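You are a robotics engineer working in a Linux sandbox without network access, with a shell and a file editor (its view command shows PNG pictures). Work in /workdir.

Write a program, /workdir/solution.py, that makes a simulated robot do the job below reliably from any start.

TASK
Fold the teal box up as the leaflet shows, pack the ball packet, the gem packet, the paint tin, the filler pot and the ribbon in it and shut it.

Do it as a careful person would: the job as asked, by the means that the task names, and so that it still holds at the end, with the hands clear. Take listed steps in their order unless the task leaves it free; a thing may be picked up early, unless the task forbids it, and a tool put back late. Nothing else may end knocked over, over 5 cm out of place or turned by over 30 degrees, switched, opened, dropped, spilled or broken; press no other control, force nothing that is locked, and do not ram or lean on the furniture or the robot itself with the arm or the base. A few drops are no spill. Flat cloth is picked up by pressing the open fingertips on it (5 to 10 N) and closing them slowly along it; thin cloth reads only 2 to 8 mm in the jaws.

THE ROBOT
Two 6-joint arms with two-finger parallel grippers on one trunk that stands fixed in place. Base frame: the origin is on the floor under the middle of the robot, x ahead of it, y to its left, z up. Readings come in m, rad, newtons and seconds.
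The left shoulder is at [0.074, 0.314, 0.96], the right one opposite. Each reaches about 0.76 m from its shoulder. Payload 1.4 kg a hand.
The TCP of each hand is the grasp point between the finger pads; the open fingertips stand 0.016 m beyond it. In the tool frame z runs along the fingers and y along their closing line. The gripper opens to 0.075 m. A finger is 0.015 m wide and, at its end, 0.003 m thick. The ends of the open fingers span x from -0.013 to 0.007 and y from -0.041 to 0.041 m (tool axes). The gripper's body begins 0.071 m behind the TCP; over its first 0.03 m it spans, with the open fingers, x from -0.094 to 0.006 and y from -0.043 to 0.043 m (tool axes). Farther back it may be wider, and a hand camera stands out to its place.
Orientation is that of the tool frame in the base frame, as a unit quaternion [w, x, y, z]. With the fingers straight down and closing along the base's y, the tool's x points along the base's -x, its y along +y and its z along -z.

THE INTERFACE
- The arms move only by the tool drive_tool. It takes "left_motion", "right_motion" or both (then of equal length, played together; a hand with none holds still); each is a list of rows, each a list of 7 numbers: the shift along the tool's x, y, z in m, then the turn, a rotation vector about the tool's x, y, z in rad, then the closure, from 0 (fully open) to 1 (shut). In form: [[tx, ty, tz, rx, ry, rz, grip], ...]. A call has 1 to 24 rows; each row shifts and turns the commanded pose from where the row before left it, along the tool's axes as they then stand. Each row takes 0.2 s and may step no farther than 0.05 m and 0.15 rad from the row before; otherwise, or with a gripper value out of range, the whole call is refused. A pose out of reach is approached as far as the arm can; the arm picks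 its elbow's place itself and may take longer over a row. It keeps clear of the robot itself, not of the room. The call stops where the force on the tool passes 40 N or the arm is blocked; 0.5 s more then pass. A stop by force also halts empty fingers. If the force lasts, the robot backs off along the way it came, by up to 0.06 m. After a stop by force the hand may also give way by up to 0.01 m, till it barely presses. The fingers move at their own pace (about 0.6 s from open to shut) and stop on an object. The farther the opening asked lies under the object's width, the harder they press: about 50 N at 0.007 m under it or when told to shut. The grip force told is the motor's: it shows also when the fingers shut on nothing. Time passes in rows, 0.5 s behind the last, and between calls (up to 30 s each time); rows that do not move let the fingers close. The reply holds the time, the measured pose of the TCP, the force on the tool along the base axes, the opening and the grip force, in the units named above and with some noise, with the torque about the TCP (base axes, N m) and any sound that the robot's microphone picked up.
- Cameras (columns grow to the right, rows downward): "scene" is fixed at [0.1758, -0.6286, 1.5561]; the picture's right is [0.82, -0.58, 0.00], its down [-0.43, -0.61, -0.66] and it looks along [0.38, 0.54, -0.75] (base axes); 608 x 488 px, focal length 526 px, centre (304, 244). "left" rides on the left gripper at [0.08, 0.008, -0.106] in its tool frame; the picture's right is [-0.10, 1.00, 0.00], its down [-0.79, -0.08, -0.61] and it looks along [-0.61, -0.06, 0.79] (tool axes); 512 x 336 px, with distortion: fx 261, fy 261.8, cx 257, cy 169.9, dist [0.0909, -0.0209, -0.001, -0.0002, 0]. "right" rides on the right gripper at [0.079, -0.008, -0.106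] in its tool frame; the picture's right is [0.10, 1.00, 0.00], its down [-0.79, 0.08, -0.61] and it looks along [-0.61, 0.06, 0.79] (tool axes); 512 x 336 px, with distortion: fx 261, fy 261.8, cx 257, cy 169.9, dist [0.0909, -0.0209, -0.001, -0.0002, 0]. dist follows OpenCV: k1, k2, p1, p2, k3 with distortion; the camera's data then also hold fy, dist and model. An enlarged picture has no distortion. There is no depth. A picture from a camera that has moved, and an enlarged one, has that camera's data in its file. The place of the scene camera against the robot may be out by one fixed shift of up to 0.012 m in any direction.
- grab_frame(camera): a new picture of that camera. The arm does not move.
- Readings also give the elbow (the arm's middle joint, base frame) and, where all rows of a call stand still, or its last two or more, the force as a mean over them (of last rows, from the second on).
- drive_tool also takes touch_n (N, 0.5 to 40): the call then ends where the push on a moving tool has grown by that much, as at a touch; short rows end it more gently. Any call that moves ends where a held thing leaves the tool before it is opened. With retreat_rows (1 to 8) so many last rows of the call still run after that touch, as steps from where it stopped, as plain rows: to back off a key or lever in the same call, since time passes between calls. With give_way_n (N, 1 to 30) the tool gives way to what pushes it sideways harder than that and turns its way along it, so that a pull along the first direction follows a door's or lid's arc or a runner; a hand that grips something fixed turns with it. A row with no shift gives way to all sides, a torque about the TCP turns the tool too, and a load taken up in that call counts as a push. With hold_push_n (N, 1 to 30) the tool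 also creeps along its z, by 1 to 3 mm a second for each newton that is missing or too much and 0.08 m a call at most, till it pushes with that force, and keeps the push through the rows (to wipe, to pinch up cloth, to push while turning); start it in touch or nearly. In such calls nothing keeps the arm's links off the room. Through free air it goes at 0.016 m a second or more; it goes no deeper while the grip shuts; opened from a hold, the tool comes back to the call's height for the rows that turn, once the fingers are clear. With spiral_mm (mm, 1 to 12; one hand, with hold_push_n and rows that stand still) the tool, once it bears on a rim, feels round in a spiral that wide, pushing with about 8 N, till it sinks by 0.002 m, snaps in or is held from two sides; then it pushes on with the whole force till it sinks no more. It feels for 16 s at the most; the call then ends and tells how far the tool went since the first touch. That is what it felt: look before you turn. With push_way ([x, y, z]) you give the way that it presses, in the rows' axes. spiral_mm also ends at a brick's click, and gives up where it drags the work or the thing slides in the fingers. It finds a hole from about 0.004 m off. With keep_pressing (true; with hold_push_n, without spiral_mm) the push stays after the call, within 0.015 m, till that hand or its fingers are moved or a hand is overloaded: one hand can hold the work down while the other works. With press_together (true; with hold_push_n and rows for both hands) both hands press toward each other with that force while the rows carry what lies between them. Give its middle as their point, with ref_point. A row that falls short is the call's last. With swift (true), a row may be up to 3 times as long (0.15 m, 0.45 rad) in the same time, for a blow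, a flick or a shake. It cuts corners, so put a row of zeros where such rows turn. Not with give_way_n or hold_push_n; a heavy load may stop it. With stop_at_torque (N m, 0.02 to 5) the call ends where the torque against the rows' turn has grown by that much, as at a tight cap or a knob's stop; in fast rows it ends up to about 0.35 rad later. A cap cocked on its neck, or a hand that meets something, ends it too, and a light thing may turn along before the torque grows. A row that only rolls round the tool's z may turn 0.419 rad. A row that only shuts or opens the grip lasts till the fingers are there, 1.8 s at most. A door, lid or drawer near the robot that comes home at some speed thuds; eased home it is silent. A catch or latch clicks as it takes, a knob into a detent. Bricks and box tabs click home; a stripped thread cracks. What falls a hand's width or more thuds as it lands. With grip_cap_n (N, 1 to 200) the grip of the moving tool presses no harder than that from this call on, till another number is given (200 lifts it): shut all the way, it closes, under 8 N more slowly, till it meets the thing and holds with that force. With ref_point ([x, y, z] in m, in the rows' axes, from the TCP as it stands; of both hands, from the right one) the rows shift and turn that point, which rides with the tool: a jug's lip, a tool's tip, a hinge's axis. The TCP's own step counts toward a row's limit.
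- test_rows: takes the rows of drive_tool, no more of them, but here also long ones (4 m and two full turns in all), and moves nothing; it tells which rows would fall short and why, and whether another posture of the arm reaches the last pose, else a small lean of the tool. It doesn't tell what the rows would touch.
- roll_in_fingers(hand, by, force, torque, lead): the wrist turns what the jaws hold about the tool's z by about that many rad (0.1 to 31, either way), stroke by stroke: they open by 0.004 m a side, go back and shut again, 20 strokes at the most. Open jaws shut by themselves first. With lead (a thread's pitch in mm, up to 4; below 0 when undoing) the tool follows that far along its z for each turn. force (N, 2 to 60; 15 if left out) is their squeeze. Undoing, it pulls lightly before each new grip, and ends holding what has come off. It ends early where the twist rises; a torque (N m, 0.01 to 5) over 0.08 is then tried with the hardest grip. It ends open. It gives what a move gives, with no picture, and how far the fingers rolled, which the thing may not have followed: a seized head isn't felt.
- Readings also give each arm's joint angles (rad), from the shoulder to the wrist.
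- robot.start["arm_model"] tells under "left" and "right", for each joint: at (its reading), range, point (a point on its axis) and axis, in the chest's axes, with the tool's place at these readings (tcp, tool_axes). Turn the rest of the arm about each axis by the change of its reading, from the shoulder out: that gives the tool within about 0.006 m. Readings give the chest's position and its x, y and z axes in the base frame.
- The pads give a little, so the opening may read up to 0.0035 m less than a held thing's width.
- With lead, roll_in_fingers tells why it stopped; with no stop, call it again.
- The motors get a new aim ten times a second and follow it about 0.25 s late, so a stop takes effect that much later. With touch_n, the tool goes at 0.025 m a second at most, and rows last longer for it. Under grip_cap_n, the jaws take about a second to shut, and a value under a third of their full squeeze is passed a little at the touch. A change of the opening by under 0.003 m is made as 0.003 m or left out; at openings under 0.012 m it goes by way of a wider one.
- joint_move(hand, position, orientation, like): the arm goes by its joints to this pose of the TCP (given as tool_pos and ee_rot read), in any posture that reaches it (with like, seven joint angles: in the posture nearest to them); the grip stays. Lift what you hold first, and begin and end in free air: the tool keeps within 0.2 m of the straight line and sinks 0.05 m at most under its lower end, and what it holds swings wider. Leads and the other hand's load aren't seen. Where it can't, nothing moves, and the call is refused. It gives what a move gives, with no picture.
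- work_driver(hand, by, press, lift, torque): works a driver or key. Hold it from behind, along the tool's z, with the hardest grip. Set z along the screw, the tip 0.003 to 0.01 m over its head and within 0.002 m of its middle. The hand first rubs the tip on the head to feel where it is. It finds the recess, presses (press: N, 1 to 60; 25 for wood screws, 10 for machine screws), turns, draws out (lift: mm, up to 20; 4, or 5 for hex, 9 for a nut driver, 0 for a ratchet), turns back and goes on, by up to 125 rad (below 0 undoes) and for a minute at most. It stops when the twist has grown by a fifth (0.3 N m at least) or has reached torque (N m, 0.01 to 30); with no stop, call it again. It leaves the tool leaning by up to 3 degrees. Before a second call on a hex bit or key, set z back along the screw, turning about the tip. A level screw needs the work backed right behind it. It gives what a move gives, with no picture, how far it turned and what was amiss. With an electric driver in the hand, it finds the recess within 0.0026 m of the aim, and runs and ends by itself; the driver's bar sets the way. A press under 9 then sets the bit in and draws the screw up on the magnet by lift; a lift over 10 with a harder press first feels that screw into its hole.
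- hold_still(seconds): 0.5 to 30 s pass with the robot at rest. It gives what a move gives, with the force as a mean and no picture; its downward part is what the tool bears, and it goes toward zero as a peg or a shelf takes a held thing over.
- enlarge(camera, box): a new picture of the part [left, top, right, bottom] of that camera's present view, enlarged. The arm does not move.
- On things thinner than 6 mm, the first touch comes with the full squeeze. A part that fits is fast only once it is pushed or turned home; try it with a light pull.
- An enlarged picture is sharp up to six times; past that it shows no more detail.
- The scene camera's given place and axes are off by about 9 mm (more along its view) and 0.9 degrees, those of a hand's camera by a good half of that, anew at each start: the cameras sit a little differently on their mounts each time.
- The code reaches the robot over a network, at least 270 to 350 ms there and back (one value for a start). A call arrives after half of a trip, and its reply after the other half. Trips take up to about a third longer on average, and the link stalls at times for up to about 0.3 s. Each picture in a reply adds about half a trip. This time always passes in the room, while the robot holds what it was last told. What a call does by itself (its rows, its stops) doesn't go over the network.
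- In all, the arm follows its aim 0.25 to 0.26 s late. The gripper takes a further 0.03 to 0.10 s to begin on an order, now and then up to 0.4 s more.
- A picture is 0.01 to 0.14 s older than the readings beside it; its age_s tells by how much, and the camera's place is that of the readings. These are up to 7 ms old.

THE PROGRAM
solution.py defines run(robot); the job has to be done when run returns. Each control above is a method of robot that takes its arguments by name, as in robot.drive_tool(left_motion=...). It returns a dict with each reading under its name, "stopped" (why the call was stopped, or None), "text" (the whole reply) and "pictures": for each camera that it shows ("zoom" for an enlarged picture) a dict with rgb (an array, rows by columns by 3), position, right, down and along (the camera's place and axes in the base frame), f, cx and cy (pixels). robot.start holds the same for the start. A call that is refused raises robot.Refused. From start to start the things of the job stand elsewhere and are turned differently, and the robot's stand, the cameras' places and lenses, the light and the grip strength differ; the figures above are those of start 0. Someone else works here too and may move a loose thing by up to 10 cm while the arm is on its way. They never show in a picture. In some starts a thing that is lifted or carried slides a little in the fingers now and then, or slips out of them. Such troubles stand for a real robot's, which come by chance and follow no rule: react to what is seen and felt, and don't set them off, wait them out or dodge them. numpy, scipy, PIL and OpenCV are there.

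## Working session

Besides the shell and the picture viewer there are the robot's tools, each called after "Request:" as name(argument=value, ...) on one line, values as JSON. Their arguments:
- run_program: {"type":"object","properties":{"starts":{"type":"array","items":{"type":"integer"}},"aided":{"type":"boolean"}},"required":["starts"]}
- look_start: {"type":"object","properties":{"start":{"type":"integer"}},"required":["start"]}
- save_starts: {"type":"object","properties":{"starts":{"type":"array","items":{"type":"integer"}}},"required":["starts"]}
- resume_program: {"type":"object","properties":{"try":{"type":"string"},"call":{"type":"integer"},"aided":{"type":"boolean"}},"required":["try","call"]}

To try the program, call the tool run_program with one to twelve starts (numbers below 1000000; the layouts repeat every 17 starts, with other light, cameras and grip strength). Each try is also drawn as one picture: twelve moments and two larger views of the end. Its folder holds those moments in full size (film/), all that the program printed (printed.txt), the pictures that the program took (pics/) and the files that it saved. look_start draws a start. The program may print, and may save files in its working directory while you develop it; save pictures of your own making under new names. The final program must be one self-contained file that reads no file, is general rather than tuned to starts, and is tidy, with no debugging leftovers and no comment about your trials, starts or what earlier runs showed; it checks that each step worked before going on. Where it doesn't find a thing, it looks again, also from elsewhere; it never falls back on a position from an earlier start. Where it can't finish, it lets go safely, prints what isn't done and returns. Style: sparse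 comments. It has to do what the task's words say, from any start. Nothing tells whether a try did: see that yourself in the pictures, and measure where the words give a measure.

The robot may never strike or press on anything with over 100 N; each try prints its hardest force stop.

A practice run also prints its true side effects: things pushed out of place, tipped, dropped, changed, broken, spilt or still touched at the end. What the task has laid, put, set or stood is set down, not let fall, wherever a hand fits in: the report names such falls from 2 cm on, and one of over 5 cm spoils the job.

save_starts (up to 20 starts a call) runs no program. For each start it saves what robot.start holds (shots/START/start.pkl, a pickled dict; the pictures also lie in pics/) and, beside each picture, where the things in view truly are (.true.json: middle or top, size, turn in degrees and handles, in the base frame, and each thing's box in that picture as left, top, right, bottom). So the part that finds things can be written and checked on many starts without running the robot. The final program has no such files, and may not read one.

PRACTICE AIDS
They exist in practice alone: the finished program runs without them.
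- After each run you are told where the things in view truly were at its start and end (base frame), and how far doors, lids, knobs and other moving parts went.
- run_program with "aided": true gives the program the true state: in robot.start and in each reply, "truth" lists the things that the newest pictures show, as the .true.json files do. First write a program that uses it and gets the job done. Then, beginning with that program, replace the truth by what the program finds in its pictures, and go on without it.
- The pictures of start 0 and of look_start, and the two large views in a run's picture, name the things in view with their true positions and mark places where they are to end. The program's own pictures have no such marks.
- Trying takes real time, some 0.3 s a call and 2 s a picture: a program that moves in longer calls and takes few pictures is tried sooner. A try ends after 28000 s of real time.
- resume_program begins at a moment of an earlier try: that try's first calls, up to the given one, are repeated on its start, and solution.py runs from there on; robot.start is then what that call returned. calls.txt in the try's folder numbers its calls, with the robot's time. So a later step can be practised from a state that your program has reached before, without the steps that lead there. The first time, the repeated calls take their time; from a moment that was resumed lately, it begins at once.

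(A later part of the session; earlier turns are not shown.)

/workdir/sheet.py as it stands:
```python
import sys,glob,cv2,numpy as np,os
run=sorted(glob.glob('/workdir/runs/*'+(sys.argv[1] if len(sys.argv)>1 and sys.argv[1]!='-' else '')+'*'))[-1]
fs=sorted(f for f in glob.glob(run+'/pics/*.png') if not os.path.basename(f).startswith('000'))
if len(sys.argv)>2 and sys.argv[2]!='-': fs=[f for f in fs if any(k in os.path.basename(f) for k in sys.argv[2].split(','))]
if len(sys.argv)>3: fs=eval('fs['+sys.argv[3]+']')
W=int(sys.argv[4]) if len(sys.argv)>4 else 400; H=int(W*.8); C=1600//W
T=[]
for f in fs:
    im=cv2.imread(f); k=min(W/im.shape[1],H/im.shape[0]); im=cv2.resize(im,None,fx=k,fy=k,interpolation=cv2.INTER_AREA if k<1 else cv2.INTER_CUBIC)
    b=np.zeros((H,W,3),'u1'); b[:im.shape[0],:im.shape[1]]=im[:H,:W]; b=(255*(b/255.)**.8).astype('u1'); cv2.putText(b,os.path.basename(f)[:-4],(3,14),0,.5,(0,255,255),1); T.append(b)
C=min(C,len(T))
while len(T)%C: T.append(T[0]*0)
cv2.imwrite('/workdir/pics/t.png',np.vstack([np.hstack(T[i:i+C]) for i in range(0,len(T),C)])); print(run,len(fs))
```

```bash
cd /workdir && cat src/c_see.py
```

```text
class View:
    """A picture freed of its lens's distortion; read is where the camera was read to be, pose where it is."""

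    def __init__(self, picture):
        u, _, vt = np.linalg.svd(np.column_stack([picture["right"], picture["down"], picture["along"]]))
        self.read = self.pose = frame(u @ vt, picture["position"])
        self.f = np.array([picture["f"], picture.get("fy", picture["f"])])
        self.centre = np.array([picture["cx"], picture["cy"]]) - 0.5
        K = np.array([[self.f[0], 0, self.centre[0]], [0, self.f[1], self.centre[1]], [0, 0, 1]])
        rgb = np.asarray(picture["rgb"], np.float32)
        self.size = np.array(rgb.shape[1::-1])
        maps = cv2.initUndistortRectifyMap(K, np.array(picture.get("dist", np.zeros(5)), float), None, K,
                                           rgb.shape[1::-1], cv2.CV_32FC1)
        self.valid = cv2.erode(cv2.remap(np.ones(rgb.shape[:2], np.float32), *maps, cv2.INTER_NEAREST),
                               np.ones((5, 5)), borderValue=0)
        self.rgb = cv2.GaussianBlur(cv2.remap(rgb, *maps, cv2.INTER_CUBIC).clip(0, 255), (0, 0), 0.6)
        self.teal = tealness(self.rgb)

    @property
    def eye(self):
        return self.pose[:3, 3]

    def project(self, points):
        c = apply(inv(self.pose), points)
        return np.where(c[..., 2:] > 0.02, c[..., :2] / np.maximum(c[..., 2:], 0.02) * self.f + self.centre, -1e3)

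    def rays(self, uv):
        n = (uv - self.centre) / self.f
        return np.concatenate([n, np.ones_like(n[..., :1])], -1) @ self.pose[:3, :3].T

    def holds(self, uv):
        return sample(self.valid, uv) > 0.99

    def gradient(self, points, normal):
        """How a shift of each point moves its picture along the normal (px per m)."""
        c = apply(inv(self.pose), points)
        n = normal * self.f
        return np.c_[n, -(n * c[:, :2]).sum(1) / c[:, 2]] / c[:, 2:] @ self.pose[:3, :3].T


def sample(image, uv):
    if uv.size == 0:
        return np.zeros(uv.shape[:-1] + image.shape[2:], np.float32)
    grid = uv.astype(np.float32).reshape(len(uv), -1, 2)
    return cv2.remap(image, grid, None, cv2.INTER_LINEAR).reshape(uv.shape[:-1] + image.shape[2:])


def tealness(rgb):
    """About 0.3 or more on the card, near 0 on grey, below 0 on wood."""
    r, g, b = np.moveaxis(rgb, -1, 0)
    return (np.minimum(g, b + 0.25 * g) - r) / (g + 12)


class Rim:
    """The points of the card's edges where a view should pass from teal to something else."""

    def __init__(self, box, view, panels=NAMES, width=1.0):
        chosen = np.isin(RIM_PANEL, [NAMES.index(n) for n in panels])
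        panel = RIM_PANEL[chosen]
        F = np.array(list(box.frames.values()))[panel]
        at = np.einsum("nij,nj->ni", F[:, :3, :3], RIM_AT[chosen]) + F[:, :3, 3]
        uv = view.project(at)
        along = view.project(at + 0.001 * np.einsum("nij,nj->ni", F[:, :3, :3], RIM_WAY[chosen])) - uv
        length = np.linalg.norm(along, axis=1)
        keep = view.holds(uv) & (length > 0.1)
        panel, at, uv = panel[keep], at[keep], uv[keep]
        normal = along[keep, ::-1] * [1, -1] / length[keep, None]
        steps = np.array([-2.5 * width, -0.3, 0.3, 1.8 * width])
        steps = np.r_[steps, -steps[[3, 0]]]
        depth, teal = box.hit(view.eye, view.rays(uv + normal * steps[:, None, None]).reshape(-1, 3))
        depth, teal = depth.reshape(6, -1), teal.reshape(6, -1)
        bare = depth[1:3].min(0) > (at - view.eye) @ view.pose[:3, 2] - 0.005
        falls = teal[0] & teal[1] & ~teal[2] & ~teal[3]
        rises = teal[5] & teal[2] & ~teal[1] & ~teal[4]
        keep = bare & (falls | rises)
        self.panel, self.at, self.uv = panel[keep], at[keep], uv[keep]
        self.normal = (normal * np.where(falls, 1, -1)[:, None])[keep]

    def score(self, view):
        inner, outer = (sample(view.teal, self.uv + k * self.normal) for k in (-2.5, 1.3))
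        return np.where(np.abs(inner) < 0.1, -0.02, np.clip(inner.clip(None, 0.45) - outer, 0, 0.3) - 0.12).sum()

    def offsets(self, view, reach):
        """How far along its normal each point's nearest edge lies; nan where there is none."""
        steps = np.arange(-reach - 3, reach + 3.1, 0.5)
        uv = self.uv[:, None] + self.normal[:, None] * steps[:, None]
        rgb = sample(view.rgb, uv)
        green, teal = rgb[..., 1] - rgb[..., 0], tealness(rgb)
        drop = green[:, 3:-7] - green[:, 7:-3]
        before, peak, after = drop[:, :-2], drop[:, 1:-1], drop[:, 2:]
        inner, outer = teal[:, 2:-10], np.minimum(teal[:, 9:-3], teal[:, 11:-1])
        good = (peak >= before) & (peak > after) & (peak > 3) & (inner > 0.16) & (outer < 0.65 * inner - 0.02)
        good &= view.holds(uv[:, 6:-6])
        place = steps[6:-6] + 0.25 * (before - after) / np.minimum(before - 2 * peak + after, -1e-3)
        place = np.where(good, place, np.inf)
        best = place[np.arange(len(place)), np.abs(place).argmin(1)]
        return np.where(np.isfinite(best), best, np.nan)


LYING = np.array([0.03, 0.03, 0.002, 0.008, 0.008, 0.2])
LOOSE = np.array([0.05, 0.05, 0.05, 0.2, 0.2, 0.2])


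class Fit:
    """The box fitted to the edges in a view; slack tells how many degrees each crease may be off."""

    def __init__(self, box, view, slack=None, play=LYING, reaches=(12, 8, 5, 3, 2, 2), panels=NAMES):
        spread = np.r_[play, [(slack or {}).get(n, 1.0) * RAD for n in CREASES]]
        total = np.zeros(len(spread))
        self.box, self.count, self.share = box, 0, 0.0
        for reach in reaches:
            rim = Rim(box, view, panels)
            off = rim.offsets(view, reach)
            found = np.isfinite(off)
            if found.sum() < 20:
                return
            at, g, off = rim.at[found], view.gradient(rim.at[found], rim.normal[found]), off[found]
            hinges = [(apply(box.frames[n], PANELS[n][1]), box.frames[n][:3, :3] @ PANELS[n][2]) for n in CREASES]
            swing = np.column_stack([np.cross(at - point, g) @ axis for point, axis in hinges])
            J = np.c_[g, np.cross(at - box.pose[:3, 3], g), swing * SWINGS[rim.panel[found]]]
            scale, step = max(0.5, reach / 4), np.zeros(len(spread))
            for _ in range(5):
                weight = 0.3 / scale ** 2 / (1 + ((off - J @ step) / scale) ** 2) ** 2
                info = J.T @ (J * weight[:, None]) + np.diag(spread ** -2)
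                step = np.linalg.solve(info, J.T @ (weight * off) - total / spread ** 2)
            total += step
            pose = frame(rot(step[3:6]) @ box.pose[:3, :3], box.pose[:3, 3] + step[:3])
            box = Box(pose, {n: box.fold[n] + turn / RAD for n, turn in zip(CREASES, step[6:])})
        met = np.zeros(len(found), bool)
        met[found] = np.abs(off - J @ step) < 1.2
        shown = met | (np.abs(sample(view.teal, rim.uv - 2.5 * rim.normal)) > 0.1)
        self.box, self.count, self.share = box, met.sum(), met.sum() / shown.sum()
        self.covariance = np.linalg.inv(info)
        self.doubt = np.sqrt(np.diag(self.covariance))
        self.panel, self.met = rim.panel[shown], met[shown]

    @property
    def good(self):
        return self.count > 60 and self.share > 0.6 and self.doubt[:2].max() < 0.003

    def shows(self, crease):
        """Whether the edges of this panel are where the fit has them."""
        met = self.met[self.panel == NAMES.index(crease)]
        return met.sum() >= 6 and met.mean() > 0.5 and self.doubt[6 + CREASES.index(crease)] < 3 * RAD


def swung(box, view, unsure):
    """The box with each of these creases at the angle in its range that suits the view best."""
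    for crease, (low, high) in unsure.items():
        later = set(list(unsure)[list(unsure).index(crease) + 1:])
        panels = [n for n in NAMES if crease in lineage(n) and not later & set(lineage(n))]
        boxes = [box.folded({crease: angle}) for angle in np.arange(low, high + 1, 1.5)]
        box = max(boxes, key=lambda b: Rim(b, view, panels).score(view))
    return box


def guesses(box, view, span, turn, count=5):
    """Poses on the table near the box's own at which its outline suits the view."""
    step = max(0.006, span / 14)
    zoom = view.f[0] / np.linalg.norm(view.eye - box.pose[:3, 3])
    rim = Rim(box, view, width=5 * zoom / 500)
    if len(rim.at) < 20:
        return []
    pick = np.linspace(0, len(rim.at) - 1, 120).astype(int)
    at, across = rim.at[pick], view.rays(rim.normal[pick] + view.centre) - view.pose[:3, 2]
    across *= 0.8 * step / np.linalg.norm(across, axis=1)[:, None]
    teal = cv2.GaussianBlur((view.teal.clip(0.05, 0.3) - 0.05) * view.valid, (0, 0), 0.5 * step * zoom)
    shifts = np.array([(x, y, 0) for x in np.arange(-span, span + 1e-6, step) for y in np.arange(-span, span + 1e-6, step)])
    scored = []
    for yaw in np.arange(-turn, turn + 1e-6, step / 0.2):
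        T = about(box.pose[:3, 3], Z * yaw)
        inner, outer = (view.project(apply(T, at + k * across) + shifts[:, None]) for k in (-1, 1))
        score = ((sample(teal, inner) - sample(teal, outer)) * view.holds(outer)).sum(1)
        scored += [(score[i], frame(None, shifts[i]) @ T @ box.pose) for i in np.argsort(-score)[:3]]
    poses = []
    for _, pose in sorted(scored, key=lambda s: -s[0]):
        if all(gap(pose, p)[0] > 2.5 * step or gap(pose, p)[1] > 12 * step for p in poses):
            poses.append(pose)
    return poses[:count]


def find_box(box, view, unsure=None, play=LYING, span=0.13, turn=0.6, reaches=(12, 8, 5, 3, 2, 2)):
    """Fits the box near where it was, else farther off; unsure gives the range of creases that have moved."""
    unsure = unsure or {}
    settled = [n for n in NAMES if not set(lineage(n)) & set(unsure)]
    slack = {n: 2 for n in CREASES if abs(box.fold[n]) > 5} | dict.fromkeys(unsure, 8)

    def attempt(pose):
        fit = Fit(box.moved(pose), view, slack, play, reaches, settled)
        if not unsure:
            return fit
        found = swung(fit.box if fit.count > 30 else box.moved(pose), view, unsure)
        return Fit(found.moved(lying(*found.spot)), view, slack, play, (6, 4, 3, 2, 2))

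    fits = [attempt(box.pose)]
    for reach, swing in ((0.03, 0.15), (span, turn)):
        if fits[0].good and fits[0].share > 0.7:
            break
        fits += [attempt(pose) for pose in guesses(box, view, reach, swing, 3)]
        fits.sort(key=lambda f: -f.count * f.share)
    return fits[0]
```

```bash
cd /workdir && cat src/d_arm.py
```

```text
OPENING = 0.075
TIP = np.array([-0.003, 0, 0.016])
NO_FORCE = np.zeros(3)


class Trouble(Exception):
    pass


def tool(z, cam, point, at=TIP):
    """The pose with the fingers along z, the camera towards cam and the tool's point at on this point."""
    R = aim(z, cam)
    return frame(R, point - R @ at)


def raised(pose, height):
    return frame(None, Z * height) @ pose


def backed(pose, distance):
    return pose @ frame(None, -Z * distance)


class Hand:
    """One arm: what it was told, where it is meant to be, and how its readings differ from the truth."""

    # joint offsets, base shift, camera shift and turn, give of the big and the small joints under weight
    PRIOR = np.r_[0, -0.03, np.zeros(13), 0.1 * RAD, 0.7 * RAD]
    SPREAD = np.r_[0.02, 0.04, 0.04, 0.08, 0.04, 0.03, [0.015] * 3, [0.004] * 3, [0.007] * 3, 0.04 * RAD, 0.3 * RAD]
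    SOFTNESS = 1 / np.repeat([80, 10], 3)
    FLEX = np.repeat([0.06, 0.42], 3) * RAD
    # balls that stand for the hand
    BALLS = np.array([(0, 0, 0, 24), (-12, 0, -35, 17), (-50, 0, -50, 17), (-12, 35, -85, 15), (-12, -35, -85, 15),
                      (-75, 35, -85, 15), (-75, -35, -85, 15), (-44, 0, -125, 32), (80, 0, -106, 15)]) / 1000

    def __init__(self, start, name):
        self.name = name
        self.chain = Chain(start, name)
        self.mount = inv(read_pose(start, name)) @ View(start["pictures"][name]).read
        self.errors = self.PRIOR.copy()
        self.width, self.at = OPENING, TIP
        self.note(start)
        self.yield_to_stop()
        self.adrift = False

    def note(self, reply):
        self.read = read_pose(reply, self.name)
        self.opening = reply[self.name + "_gripper_width"]

    def yield_to_stop(self):
        self.told, self.force, self.trim, self.adrift = self.read, NO_FORCE, np.zeros(6), True
        self.want = self.true(self.chain.solve(self.read)[0])

    def bend(self, q, errors):
        return errors[:6] - np.repeat(errors[15:], 3) * self.chain.weights(q)

    def true(self, q, errors=None):
        errors = self.errors if errors is None else errors
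        return frame(None, errors[6:9]) @ self.chain.forward(q + self.bend(q, errors))

    def joints(self, pose):
        """What the motors read when the hand truly has this pose."""
        q = self.chain.solve(frame(None, -self.errors[6:9]) @ pose)[0]
        return q - self.bend(q - self.bend(q, self.errors), self.errors)

    def camera(self, view, errors=None):
        errors = self.errors if errors is None else errors
        q = self.chain.solve(view.read @ inv(self.mount))[0]
        return self.true(q, errors) @ self.mount @ frame(rot(errors[12:15]), errors[9:12])

    def order(self, pose, force=NO_FORCE, at=TIP):
        """The joint angles to command so that the soft arm has this pose and pushes with this force."""
        q = self.joints(pose)
        if not force.any():
            return q
        lead = self.chain.torques(q, at, force) * (self.SOFTNESS + self.FLEX)
        shift, turn = gap(self.chain.forward(q), self.chain.forward(q + lead))
        return q + lead / max(1, shift / 0.085, turn / 0.28)

    @property
    def pose(self):
        q = self.chain.solve(self.read)[0]
        return self.true(q - self.FLEX * self.chain.torques(q, self.at, self.force))

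    def ease(self, pose, force=NO_FORCE, at=TIP):
        """How far this pose keeps from the joints' ends and from the trunk's plate; below 0 it can't be had."""
        return min(self.room(self.order(pose, f, at)) for f in ((force, NO_FORCE) if force.any() else (force,)))

    def room(self, q):
        told = self.chain.forward(q)
        elbow, knuckle, wrist = self.chain.solve(told)[1]
        balls = np.vstack([apply(told, self.BALLS[:, :3]), wrist, knuckle, (elbow + 3 * knuckle) / 4])
        off = np.hypot(np.maximum(balls[:, 0] - 0.175, 0), np.maximum(np.abs(balls[:, 2] - 0.858) - 0.038, 0))
        room = (off - np.r_[self.BALLS[:, 3], 0.05, 0.04, 0.05]).min()
        return min((q - self.chain.range[:, 0]).min(), (self.chain.range[:, 1] - q).min(), 3 * room)

    def easiest(self, options, poses, enough=0.07):
        """The first option whose poses are all had with ease, else the one that comes nearest to that."""
        best, most = None, -np.inf
        for option in options:
            ease = min(self.ease(*p) if isinstance(p, tuple) else self.ease(p) for p in poses(option))
            if ease > most:
                best, most = option, ease
            if ease > enough:
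                break
        return best

    def calibrate(self, sightings, spot, leeway):
        """Fits the errors to views of the box at rest; gives the box's spot and each view's misfit in m."""
        seen = [(view, inv(view.pose) @ fit.box.pose, fit.covariance[:6, :6]) for view, fit in sightings]
        seen = [(view, T, np.linalg.inv(np.linalg.cholesky(4 * C + np.diag(np.repeat([0.0005, 0.002], 3) ** 2))))
                for view, T, C in seen]
        prior, spread = np.r_[self.PRIOR, spot], np.r_[self.SPREAD, leeway, leeway, 5 * leeway]

        def misses(p):
            box = lying(*p[-3:])
            poses = [self.camera(view, p[:-3]) @ T for view, T, _ in seen]
            return [np.r_[T[:3, 3] - box[:3, 3], rotvec(T[:3, :3] @ box[:3, :3].T)] for T in poses]

        def residuals(p):
            return np.concatenate([W @ miss for miss, (_, _, W) in zip(misses(p), seen)] + [(p - prior) / spread])

        p = least_squares(residuals, np.r_[self.errors, spot], loss="soft_l1", f_scale=2, x_scale=spread, ftol=1e-3).x
        self.errors = p[:-3]
        self.want = self.true(self.chain.solve(self.told)[0])
        return p[-3:], np.linalg.norm(np.array(misses(p))[:, :3], axis=1)


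class Rig:
    """Moves the hands by true poses."""

    def __init__(self, robot):
        self.robot = robot
        self.left, self.right = self.hands = [Hand(robot.start, name) for name in ("left", "right")]
        self.clicks = 0

    def note(self, reply):
        for hand in self.hands:
            hand.note(reply)
        self.clicks += sum(line.count("click") for line in reply["text"].split("\n") if line.startswith("heard"))
        return reply

    def wait(self, seconds):
        self.note(self.robot.hold_still(seconds=seconds))

    def view(self, hand):
        view = View(self.robot.grab_frame(camera=hand.name)["pictures"][hand.name])
        view.pose = hand.camera(view)
        return view

    def play(self, hand, steps, cap=200):
        """Drives through joint angles and openings. A card's edge that slips off a finger is no reason to stop."""
        for _ in range(50):
            rows, reached, told = [], [], hand.told
            for index, (q, width) in enumerate(steps):
                pose = hand.chain.forward(q)
                shift, turn = gap(told, pose)
                count = int(max(shift / 0.048, turn / 0.145)) + 1
                for way in [blend(told, pose, (i + 1) / count) for i in range(count)]:
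                    step, told = inv(told) @ way, way
                    rows.append([*step[:3, 3].tolist(), *rotvec(step[:3, :3]).tolist(),
                                 float(np.clip(1 - width / OPENING, 0, 1))])
                    reached.append((index, way))
            reply = self.note(self.robot.drive_tool(**{hand.name + "_motion": rows[:24]}, grip_cap_n=cap))
            stop = reply["stopped"] or ("out of reach" in reply["text"] and "the arm can't reach the pose")
            if stop and "left the tool" in stop:
                for each in self.hands:
                    each.told, each.adrift = each.read, True
                for other in self.hands:
                    if other is not hand and other.force.any():
                        self.move(other, other.want, force=other.force, at=other.at)
                steps = steps[reached[int(re.search(r"row (\d+)", stop)[1]) - 1][0]:]
            elif stop:
                for each in self.hands if reply["stopped"] else [hand]:
                    each.yield_to_stop()
                raise Trouble(stop)
            elif len(rows) > 24:
                hand.told, steps = reached[23][1], steps[reached[24][0]:]
            else:
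                hand.told = told
                return
        raise Trouble("the arm keeps being stopped")

    def move(self, hand, poses, width=None, force=NO_FORCE, at=TIP, speed=0.15, turn=0.7, settle=0, cap=200):
        """Goes straight from pose to pose; settle is how often the arm's lag is then made up for."""
        poses = poses if isinstance(poses, list) else [poses]
        widths = width if isinstance(width, list) else [hand.width if width is None else width] * len(poses)
        steps = []
        for pose, hand.width in zip(poses, widths):
            shift, angle = gap(hand.want, pose)
            count = int(max(5 * shift / speed, 5 * angle / turn, np.linalg.norm(force - hand.force) / 4)) + 1
            for s in np.arange(1, count + 1) / count:
                q = hand.order(blend(hand.want, pose, s), (1 - s) * hand.force + s * force, at)
                steps.append((q + hand.trim, hand.width))
            hand.want, hand.force, hand.at = pose, force, at
        self.play(hand, steps, cap)
        for _ in range(settle):
            if np.linalg.norm(apply(hand.pose, at) - apply(hand.want, at)) < 0.001:
                break
            lag = hand.joints(hand.want) - hand.joints(hand.pose)
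            hand.trim = np.clip(hand.trim + 0.8 * lag, -0.03, 0.03)
            self.play(hand, [(hand.order(hand.want, force, at) + hand.trim, hand.width)], cap)

    def grip(self, hand, width, cap=200):
        self.move(hand, hand.want, width, hand.force, hand.at, cap=cap)

    def travel(self, hand, pose, width=None, over=0.0):
        """Goes by the joints through free air, with the fingertips at least at the height over on a long way."""
        way = [hand.want, pose]
        shift, turn = gap(*way)
        if shift > 0.05 or turn > 0.5:
            way[1:1] = [raised(T, max(0, over - apply(T, TIP)[2])) for T in way]
        if hand.adrift:
            self.anchor(hand)
        low, high = (hand.chain.range + [0.01, -0.01]).T
        way = [np.clip(hand.joints(T), low, high) for T in way]
        hand.width = hand.width if width is None else width
        steps = []
        for a, b in zip(way, way[1:]):
            count = int(np.abs(b - a) @ [0.5, 0.5, 0.4, 0.25, 0.2, 0.05] / 0.06 + np.abs(b - a).max() / 0.16) + 1
            steps += [(q, hand.width) for q in np.linspace(a, b, count + 1)[1:]]
        hand.want, hand.force, hand.trim = hand.true(way[-1]), NO_FORCE, np.zeros(6)
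        self.play(hand, steps)

    def anchor(self, hand):
        """After a stop the commanded pose is known only roughly; a move by the joints sets it anew."""
        pose = hand.read
        x, y, z, w = Rotation.from_matrix(pose[:3, :3]).as_quat().tolist()
        try:
            self.note(self.robot.joint_move(hand=hand.name, position=pose[:3, 3].tolist(), orientation=[w, x, y, z]))
        except self.robot.Refused:
            return
        hand.told, hand.adrift = pose, False
```

```bash
cd /workdir && cat src/e_watch.py
```

```text
class Ground:
    """Where the table is free, by the votes of several views."""

    CELL = 0.005
    XS, YS = np.arange(0.15, 0.75, CELL), np.arange(-0.7, 0.4, CELL)

    def __init__(self, views):
        points = np.stack(np.broadcast_arrays(self.XS[:, None], self.YS, TABLE), -1)
        flat = [(view.teal > 0.15) | (view.teal < -0.12) & (view.rgb[..., 0] > 70) for view in views]
        past_fingers = cv2.erode(np.float32(np.sum(flat, 0) > 1), np.ones((7, 7)))
        seen = free = 0
        for view, mask in zip(views, flat):
            uv = view.project(points)
            near = np.linalg.norm(points - view.eye, axis=-1) ** -2
            vote = near * view.holds(uv) * sample(past_fingers, uv)
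            seen, free = seen + vote, free + vote * sample(np.float32(mask), uv)
        self.blocked = cv2.medianBlur(np.float32(free < 0.55 * seen), 3)

    def spot(self, ideal, parts):
        """The spot nearest to the ideal one at which these rectangles round the box lie on free table."""
        def cost(spot):
            x, y = self.XS - spot[0], self.YS - spot[1]
            hits = sum(self.blocked[(x > x0) & (x < x1)][:, (y > y0) & (y < y1)].sum() for x0, x1, y0, y1 in parts)
            return 0.003 * hits + np.hypot(2 * (spot[0] - ideal[0]), spot[1] - ideal[1])

        shifts = itertools.product(np.arange(-0.04, 0.051, self.CELL), np.arange(-0.12, 0.001, self.CELL))
        return (*min((np.add(ideal, shift) for shift in shifts), key=cost), 0.0)


class Watch(Rig):
    """Keeps track of the box."""

    PARKS = {"left": (0.29, 0.48, 0.96), "right": (0.29, -0.48, 0.96)}
    # fingertips (x; y from the box's middle; height), the camera's side, and where the fingers point
    STUDIES = {
        "right": [(0.34, -0.02, 0.19, 180, 0.1, 0), (0.40, 0.03, 0.16, 250, 0, 0.2), (0.33, 0.08, 0.15, 215, 0.2, 0.4),
                  (0.45, 0.04, 0.13, 170, 0.45, 0), (0.40, 0.04, 0.11, 125, 0, -0.1), (0.38, -0.12, 0.17, 95, 0.1, -0.2),
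                  (0.32, -0.13, 0.11, 150, -0.2, -0.2), (0.44, -0.18, 0.12, 190, 0.3, -0.3),
                  (0.36, -0.22, 0.12, 230, -0.3, 0), (0.44, -0.16, 0.15, 275, 0.3, 0.1),
                  (0.35, -0.05, 0.11, 265, -0.35, 0.1), (0.32, -0.06, 0.12, 185, 0, 0.5)],
        "left": [(0.40, 0.24, 0.19, 90, 0.1, -0.35), (0.33, 0.16, 0.16, 130, 0.1, -0.1), (0.45, 0.20, 0.13, 60, 0, -0.3),
                 (0.42, 0.12, 0.12, 175, 0.3, -0.5), (0.32, 0.10, 0.13, 200, 0, -0.2), (0.34, 0.02, 0.15, 160, 0.3, -0.4),
                 (0.40, 0.06, 0.12, 100, 0.35, -0.3), (0.36, 0.24, 0.12, 105, -0.25, -0.1), (0.31, 0.17, 0.11, 170, -0.2, 0),
                 (0.44, 0.28, 0.13, 70, -0.1, -0.6)],
    }

    def __init__(self, robot):
        super().__init__(robot)
        self.box = Box(lying(0.43, -0.25, 0))
        self.unsure = {}
        self.ground = self.scene_pose = None

    def scene(self):
        view = View(self.robot.grab_frame(camera="scene")["pictures"]["scene"])
        view.pose = view.read if self.scene_pose is None else self.scene_pose
        return view

    def clear_height(self):
        corners = [apply(T, np.c_[PANELS[n][3], np.zeros(len(PANELS[n][3]))]) for n, T in self.box.frames.items()]
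        return max(TABLE + 0.085, np.vstack(corners)[:, 2].max() + 0.035)

    def go(self, hand, pose, width=None):
        self.travel(hand, pose, width, self.clear_height())

    def park(self, hand):
        self.go(hand, tool(-Z, -X, np.array(self.PARKS[hand.name])), OPENING)

    def levelled(self):
        return self.box.moved(lying(*self.box.spot))

    def look(self, hand):
        """Takes the box's state from this hand's camera, if the picture settles it."""
        fit = find_box(self.levelled(), self.view(hand), self.unsure)
        if not fit.good or not all(fit.shows(crease) for crease in self.unsure):
            return False
        self.box, self.unsure = fit.box, {}
        return True

    def glance(self):
        """Takes the box's rough place from the scene camera."""
        play = LYING * [1, 1, 8, 1, 1, 1]
        fit = find_box(self.levelled(), self.scene(), self.unsure, play, 0.25, 0.8)
        if fit.count > 60 and fit.share > 0.5:
            self.box = self.box.moved(lying(*fit.box.spot))

    def search(self, hand):
        """Looks at the box from several sides until it is seen."""
        for _ in range(2):
            crease = next(reversed(self.unsure), "base")
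            middle = apply(self.box.frames[crease], np.r_[PANELS[crease][3].mean(0), 0])
            middle = np.r_[(2 * middle[:2] + self.box.pose[:2, 3]) / 3, self.clear_height() + 0.04]
            poses = [tool(-Z - 0.15 * side, side, middle + 0.07 * side) for side in map(heading, np.arange(8) * np.pi / 4)]
            poses = [T for T in poses if hand.ease(T) > 0.03 and T[0, 3] < self.box.spot[0] + 0.08]
            for pose in sorted(poses, key=lambda T: gap(T, hand.want)[1]):
                self.go(hand, pose, 0)
                if self.look(hand):
                    return
            self.glance()
        raise Trouble("the box can't be made out")

    def hover(self, hand, pose, width):
        """Goes to a pose that is a function of the box, and makes sure from there that the box is where it was."""
        for _ in range(5):
            aimed = pose()
            self.go(hand, aimed, width)
            if not self.look(hand):
                before = None if self.unsure else self.box.pose
                self.search(hand)
                if before is not None and gap(before, self.box.pose)[0] < 0.005:
                    self.go(hand, pose(), width)
                    return
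            elif gap(aimed, pose())[0] < 0.015:
                return
        raise Trouble("the box doesn't stay in its place")

    def study(self, hand, leeway):
        """Learns the arm's errors from many views of the box; leeway is how well its place is known."""
        views, sightings, spot = [], [], self.box.spot
        for x, y, z, cam, *lean in self.STUDIES[hand.name]:
            pose = tool([*lean, -1], heading(cam * RAD), np.array([x, spot[1] + y, TABLE + z]))
            if hand.ease(pose) < 0.03:
                continue
            self.go(hand, pose, OPENING)
            views.append(self.view(hand))
            fit = find_box(self.box, views[-1], None, LOOSE, reaches=(40, 30, 20, 12, 8, 5, 3, 2, 2))
            if fit.good and fit.count > 90:
                sightings.append((views[-1], fit))
                if len(sightings) in (1, 4):
                    self.box = self.box.moved(lying(*hand.calibrate(sightings, spot, leeway)[0]))
        if len(sightings) < 6:
            raise Trouble("too few views show the box")
        spot, misses = hand.calibrate(sightings, spot, leeway)
        self.box = self.box.moved(lying(*spot))
        if np.sort(misses)[-2] > 0.008:
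            hand.errors = hand.PRIOR.copy()
            hand.yield_to_stop()
            raise Trouble("the views of the box disagree")
        for view in views:
            view.pose = hand.camera(view)
        return views

    def survey(self):
        self.park(self.left)
        self.glance()
        self.ground = Ground(self.study(self.right, 0.03))
        view = self.scene()
        fit = find_box(self.box, view, None, LOOSE * [0.4, 0.4, 0.4, 0.1, 0.1, 0.1])
        if fit.good:
            self.scene_pose = self.box.pose @ inv(fit.box.pose) @ view.pose
```

```bash
cd /workdir && cat src/f_fold.py src/h_run.py
```

```text
class Pinch:
    """One finger pins the card beside a crease to the table while the other pushes the free panel's edge over."""

    def __init__(self, box, crease, along, cam):
        _, hinge, axis, outline = PANELS[crease]
        out = np.cross(Z, axis)
        self.length = (outline @ out[:2]).max() - hinge @ out
        self.hinge = hinge + np.abs(axis) * along
        self.out, self.cam, self.box = out, cam, box
        self.start = max(0, box.fold[crease]) * RAD
        self.rolling = self.start < 31 * RAD
        span = self.length * np.cos(self.start) + CARD / 2 * np.sin(self.start)
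        self.inset = 0.003 if self.rolling else min(0.044, 0.071 - span)
        self.wide = min(OPENING, self.inset + span + 0.006)
        self.side = -np.sign(np.cross(-Z, cam) @ out)
        self.upright = -2 * RAD if self.rolling else 0
        self.force = box.pose[:3, :3] @ (-26 * Z - 3 * out if self.rolling else -21 * Z)

    def at(self, width):
        return TIP + Y * self.side * width / 2

    def pose(self, lean, width, height=0.0, sprung=0.0):
        """sprung is the share of its own slope that the lid still has."""
        point = self.hinge - self.inset * self.out + Z * CARD / 2
        point = apply(about(PANELS["back"][1], -X * sprung * self.box.fold["back"] * RAD), point)
        point[2] += height + 0.003 * max(0, np.sin(lean))
        return self.box.pose @ tool(np.sin(lean) * self.out - np.cos(lean) * Z, self.cam, point, self.at(width))

    def width(self, angle, lean):
        c, d, rest = CARD / 2, self.inset, angle - lean
        if rest < np.pi / 2:
            return self.length * np.cos(rest) + c * np.sin(rest) + d * np.cos(lean) - c * np.sin(lean)
        return (c + d * np.sin(angle) + c * np.cos(angle)) / np.sin(rest)

    def stroke(self, goal, most):
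        """Leans and openings that take the panel to the goal: its edge first rolls on the pad, then slides."""
        reach = np.arccos(np.clip((0.004 - self.inset * np.cos(most)) / self.length, -1, 1)) + most
        goal, over = min(goal, reach), self.length * np.sin(self.start)
        angle, lean, path = self.start, 0.0, []
        while angle < goal:
            if angle - lean > 52 * RAD:
                angle, lean = min(goal, angle + 3 * RAD), min(most, lean + RAD)
            else:
                lean += 1.5 * RAD
                angle = min(goal, lean + np.arcsin(min(0.9, (over + self.inset * np.sin(lean)) / self.length)))
            path.append((lean, self.width(angle, lean)))
        return path

    def key_poses(self, lean):
        return [self.pose(0, OPENING, 0.075), (self.pose(0, self.wide), self.force, self.at(self.wide)),
                (self.pose(lean * RAD, 0.06), self.force, self.at(0.06))]


class Folder(Watch):
    """Folds the blank."""

    def __init__(self, robot):
        super().__init__(robot)
        self.held = None

    def pinch(self, p, goal):
        hand, lean = self.right, p.upright
        most = hand.easiest((36, 33, 30, 27, 24), p.key_poses, 0.05) * RAD
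        slopes = np.linspace(1, 0, 5) if p.box.fold["back"] > 3 else [0]
        self.move(hand, p.pose(lean, p.wide, 0.058 if p.start > 0.2 else 0.03, slopes[0]), p.wide, settle=1)
        self.move(hand, [p.pose(lean, p.wide, 0.004, s) for s in slopes], speed=0.08, settle=2)
        self.move(hand, p.pose(lean, p.wide, -0.004), speed=0.03)
        self.move(hand, p.pose(lean, p.wide), force=p.force, at=p.at(p.wide))
        width = p.width(p.start, lean)
        if p.rolling:
            self.move(hand, [p.pose(lean, width)] * 6, width - 0.008, p.force, p.at(width), cap=8)
            width = hand.opening
            self.move(hand, [p.pose(lean, width)] * 3, width - 0.004, p.force, p.at(width))
            for lean in (most / 2, most):
                self.move(hand, p.pose(lean, width), None, p.force, p.at(width), turn=0.35)
        else:
            self.move(hand, [p.pose(lean, width - 0.001)] * 3, width - 0.002, p.force, p.at(width))
            stroke = p.stroke(goal * RAD, most)
            for part in (stroke[i:i + 12] for i in range(0, len(stroke), 12)):
                lean, width = part[-1]
                self.move(hand, [p.pose(*way) for way in part], [w - 0.001 for _, w in part], p.force, p.at(width), turn=0.15)
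        self.wait(7)
        widths = list(np.linspace(hand.opening, OPENING, 5))
        self.move(hand, [p.pose(lean, w) for w in widths], widths, 0.6 * p.force, hand.at)
        self.move(hand, [p.pose(lean, OPENING, 0.002, s) for s in slopes[::-1]], speed=0.08)
        self.move(hand, p.pose(0, OPENING, 0.08, slopes[0]))

    def crease(self, name, site, least, goal):
        """Pinches a crease until it stays at the least angle; card springs back, so the goal lies far beyond."""
        def plan():
            return Pinch(self.box, name, *site)

        for _ in range(10):
            self.hover(self.right, lambda: plan().pose(0, OPENING, 0.08, 1), OPENING)
            angle = self.box.fold[name]
            if angle >= least:
                return
            self.unsure = ({"back": (0, 36)} if "back" in lineage(name) else {}) | {name: (max(-4, angle - 15), 110)}
            self.pinch(plan(), goal)
        raise Trouble(f"the {name} panel doesn't stay up")

    def side_site(self, sides):
        options = [(side, (along, cam)) for along in (0, -0.04) for side in sides for cam in (-Y, Y)]
        return self.right.easiest(options, lambda o: Pinch(self.box, o[0], *o[1]).key_poses(33), 0.15)

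    def side_grip(self, side, along, tilt, cam, angle=None):
        """The pose in the box's frame of a hand that holds a side wall by its faces."""
        s = SIDES[side]
        grip = tool([-s * np.cos(tilt * RAD), np.sin(tilt * RAD), 0], cam, np.array([s * 0.1095, along, 0]))
        return Box(np.eye(4), {side: self.box.fold[side] if angle is None else angle}).frames[side] @ grip

    def take_side(self, side, *how):
        hand = self.right
        self.hover(hand, lambda: backed(self.box.pose @ self.side_grip(side, *how), 0.05), 0.04)
        self.move(hand, self.box.pose @ self.side_grip(side, *how), settle=1)
        self.grip(hand, 0)
        if not 0.0003 < hand.opening < 0.006:
            raise Trouble("the side wall isn't in the fingers")
        self.held = self.side_grip(side, *how, 89)
        self.unsure = {side: (55, 100)}
        self.move(hand, self.box.pose @ self.held)

    def slide(self, spot):
        self.box = self.box.moved(lying(*spot))
        self.move(self.right, self.box.pose @ self.held, speed=0.06, turn=0.25, settle=1)

    def let_go(self):
        self.grip(self.right, 0.035)
        self.move(self.right, backed(self.right.want, 0.045))
        self.held = None

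    def bring(self, spot, sides):
        """Slides the box to a spot by a side wall that stands."""
        options = list(itertools.product(sides, (0, -0.04), (0, 20), (-Y, Y)))
        for _ in range(4):
            shift, turn = gap(self.box.pose, lying(*spot))
            if shift < 0.012 and turn < 4 * RAD:
                return
            how = self.right.easiest(options, lambda o: [backed(T @ self.side_grip(*o), d) for d in (0, 0.05)
                                                         for T in (self.box.pose, lying(*spot))])
            self.take_side(*how)
            self.slide(spot)
            self.let_go()
            if not self.look(self.right):
                self.search(self.right)
        raise Trouble("the box can't be brought to a free spot")

    def flat_spot(self):
        return self.ground.spot((0.41, -0.17), [(-0.088, 0.147, -0.15, 0.15), (-0.08, 0.09, 0.15, 0.215),
                                                (-0.05, 0.135, -0.35, -0.15)])

    def sides(self):
        for _ in SIDES:
            flat = [side for side in ("far", "near") if self.box.fold[side] < 70]
            if flat:
                self.crease(*self.side_site(flat), 72, 140)
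            self.bring(self.flat_spot(), [side for side in SIDES if self.box.fold[side] > 60])


class Job(Folder):
    def steps(self):
        return [("finding the box", self.survey),
                ("the side walls", self.sides),
                ("gauging the left arm", self.gauge_left)]

    def gauge_left(self):
        self.park(self.right)
        self.study(self.left, 0.002)

    def withdraw(self):
        """Lets go and lifts both hands clear."""
        for hand in self.hands[::-1]:
            try:
                if apply(hand.want, TIP)[2] < self.clear_height():
                    self.travel(hand, hand.want, min(OPENING, hand.opening + 0.02))
                self.park(hand)
            except Trouble as trouble:
                print(f"The {hand.name} hand can't withdraw: {trouble}")
        self.held = None

    def attempt(self, name, step):
        for _ in range(3):
            try:
                step()
                return True
            except (Trouble, self.robot.Refused) as trouble:
                print(f"Trouble with {name}: {trouble}")
                self.withdraw()
        return False


def run(robot):
    job = Job(robot)
    steps = job.steps()
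    while steps and job.attempt(*steps[0]):
        steps.pop(0)
    job.withdraw()
    print("Not done: " + ", ".join(name for name, _ in steps) if steps else "The box is folded, packed and shut.")
```

```bash
cd /workdir && ls old runs | head -150 && cat calls.py lk.py tlib.py sub.py o.sh
```

```text
old:
cal0.py
cal1.py
cal2.py
dev_cal.py
dev_ear.py
dev_front.py
dev_lid.py
dev_motion.py
dev_pinch.py
dev_shut.py
dev_start.py
exp.py
fit0.py
fitcol.py
lag.py
lag2.py
mkstart.py
ortho.py
outline.py
rect2.py
rectleaf.py
src1
stiff.py

runs:
002_start0
003_start0
004_start5
004_start7
005_start9
006_start7
007_start7
008_start7
009_start7
010_start7
011_start7
012_start7
013_start7
014_start7
015_start7
016_start7
017_start7
018_start7
019_start7
020_start7
021_start7
022_start7
023_start7
024_start7
025_start7
026_start7
027_start7
028_start7
029_start7
030_start7
031_start7
032_start7
033_start7
034_start7
035_start7
036_start7
037_start7
038_start7
039_start7
040_start7
041_start7
042_start7
043_start7
044_start7
045_start7
046_start7
047_start7
048_start7
049_start7
050_start7
051_start7
052_start7
053_start7
054_start0
054_start7
055_start0
055_start12
055_start3
055_start5
import sys
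exec(open('/workdir/tlib.py').read())
run=sorted(glob.glob('/workdir/runs/'+sys.argv[1]+'*'))[-1]; a,b=map(int,sys.argv[2:4]); h=sys.argv[4] if len(sys.argv)>4 else 'right'; names=sys.argv[5:]
C=pickle.load(open(run+'/calls.pkl','rb'))
for n,name,kw,r in C:
    if a<=n<=b and h+'_tool_pos' in r and (name!='drive_tool' or h+'_motion' in kw):
        T=read_pose(r,h); t={x['name']:x for x in r.get('truth',[])}; bx=t.get('teal box',{})
        rows=kw.get(h+'_motion',[])
        print(n,name[:5],len(rows),'ask %.1f'%(75*(1-rows[-1][6])) if rows else '','w %.1f %.0fN'%(r[h+'_gripper_width']*1e3,r[h+'_gripper_force']),apply(T,TIP)*1e3,'z',(T[:3,2]*100).round().astype(int),'F',np.round(r[h+'_ft_force']).astype(int),bx.get('centre'),bx.get('tilt') or '',{k[9:]:x['now'] for k,x in t.items() if 'now' in x and (k[9:] in names if names else abs(x['now'])>2)})
"""lk.py run n1,n2,.. [k] [cols] : overlays of logged looks (refit with current code if env R=1)"""
import sys,os
exec(open('/workdir/tlib.py').read())
def looks(tag):
    return pickle.load(open(sorted(glob.glob('/workdir/runs/'+tag+'*'))[-1]+'/looks.pkl','rb'))
def mkview(l):
    p=dict(l['pic']); p['rgb']=cv2.imdecode(p['rgb'],1); v=View(p); v.pose=l['pose']; return v
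if __name__=='__main__':
    L=looks(sys.argv[1]); ns=list(map(int,sys.argv[2].split(','))); k=float(sys.argv[3]) if len(sys.argv)>3 else 1.5; T=[]
    for l in L:
        if l['n'] in ns:
            v=mkview(l); b=Box(*l['fit'][:2])
            if os.environ.get('R'):
                f=find_box(Box(*l['box']),v,l['unsure'],*l['a'],**l['kw']); b=f.box; print(l['n'],f.count,round(f.share,2),f.good,{c:(round(b.fold[c]),f.shows(c)) for c in l['unsure'] or ()})
            im=overlay(v,None if os.environ.get('N') else b,k); cv2.putText(im,str(l['n']),(20,30),0,.8,(255,255,255),2); T.append(im)
    sheet(T,int(sys.argv[4]) if len(sys.argv)>4 else 2)
import pickle,sys,glob,time,json
for f in sorted(glob.glob('/workdir/src/*.py')): exec(open(f).read())
np.set_printoptions(suppress=True,linewidth=200,precision=1)
def overlay(view,box,k=2,gamma=.7):
    im=cv2.resize((255*(view.rgb/255)**gamma).astype('u1'),None,fx=k,fy=k,interpolation=cv2.INTER_CUBIC)
    if box is not None:
        r=Rim(box,view); off=r.offsets(view,2)
        for p,o in zip(r.uv,off): cv2.circle(im,tuple(((p+.5)*k).astype(int)),1,(255,255,0) if abs(o)<1.2 else (255,0,0),-1)
    return im
def sheet(T,C=3,name='t'):
    H=max(t.shape[0] for t in T); W=max(t.shape[1] for t in T)
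    T=[np.pad(t,((0,H-t.shape[0]),(0,W-t.shape[1]),(0,0))) for t in T]; C=min(C,len(T))
    while len(T)%C: T.append(T[0]*0)
    cv2.imwrite(f'/workdir/pics/{name}.png',np.vstack([np.hstack(T[i:i+C]) for i in range(0,len(T),C)])[:,:,::-1])
def shot_truth(s):
    T={}
    for f in glob.glob(f'/workdir/shots/{s}/pics/*.true.json'):
        d=json.load(open(f))
        for t in (d if isinstance(d,list) else d['things']): T[t['name']]=t
    return T
def sub(f,a,b):
    f='/workdir/'+(f if '.' in f else [x for x in __import__('glob').glob('src/'+f+'_*',root_dir='/workdir')][0])
    s=open(f).read(); assert s.count(a)>=1,(f,a); open(f,'w').write(s.replace(a,b))
#!/bin/bash
cd /workdir; python3 sheet.py "$@"; cat $(ls -d runs/* | tail -1)/out.txt
```

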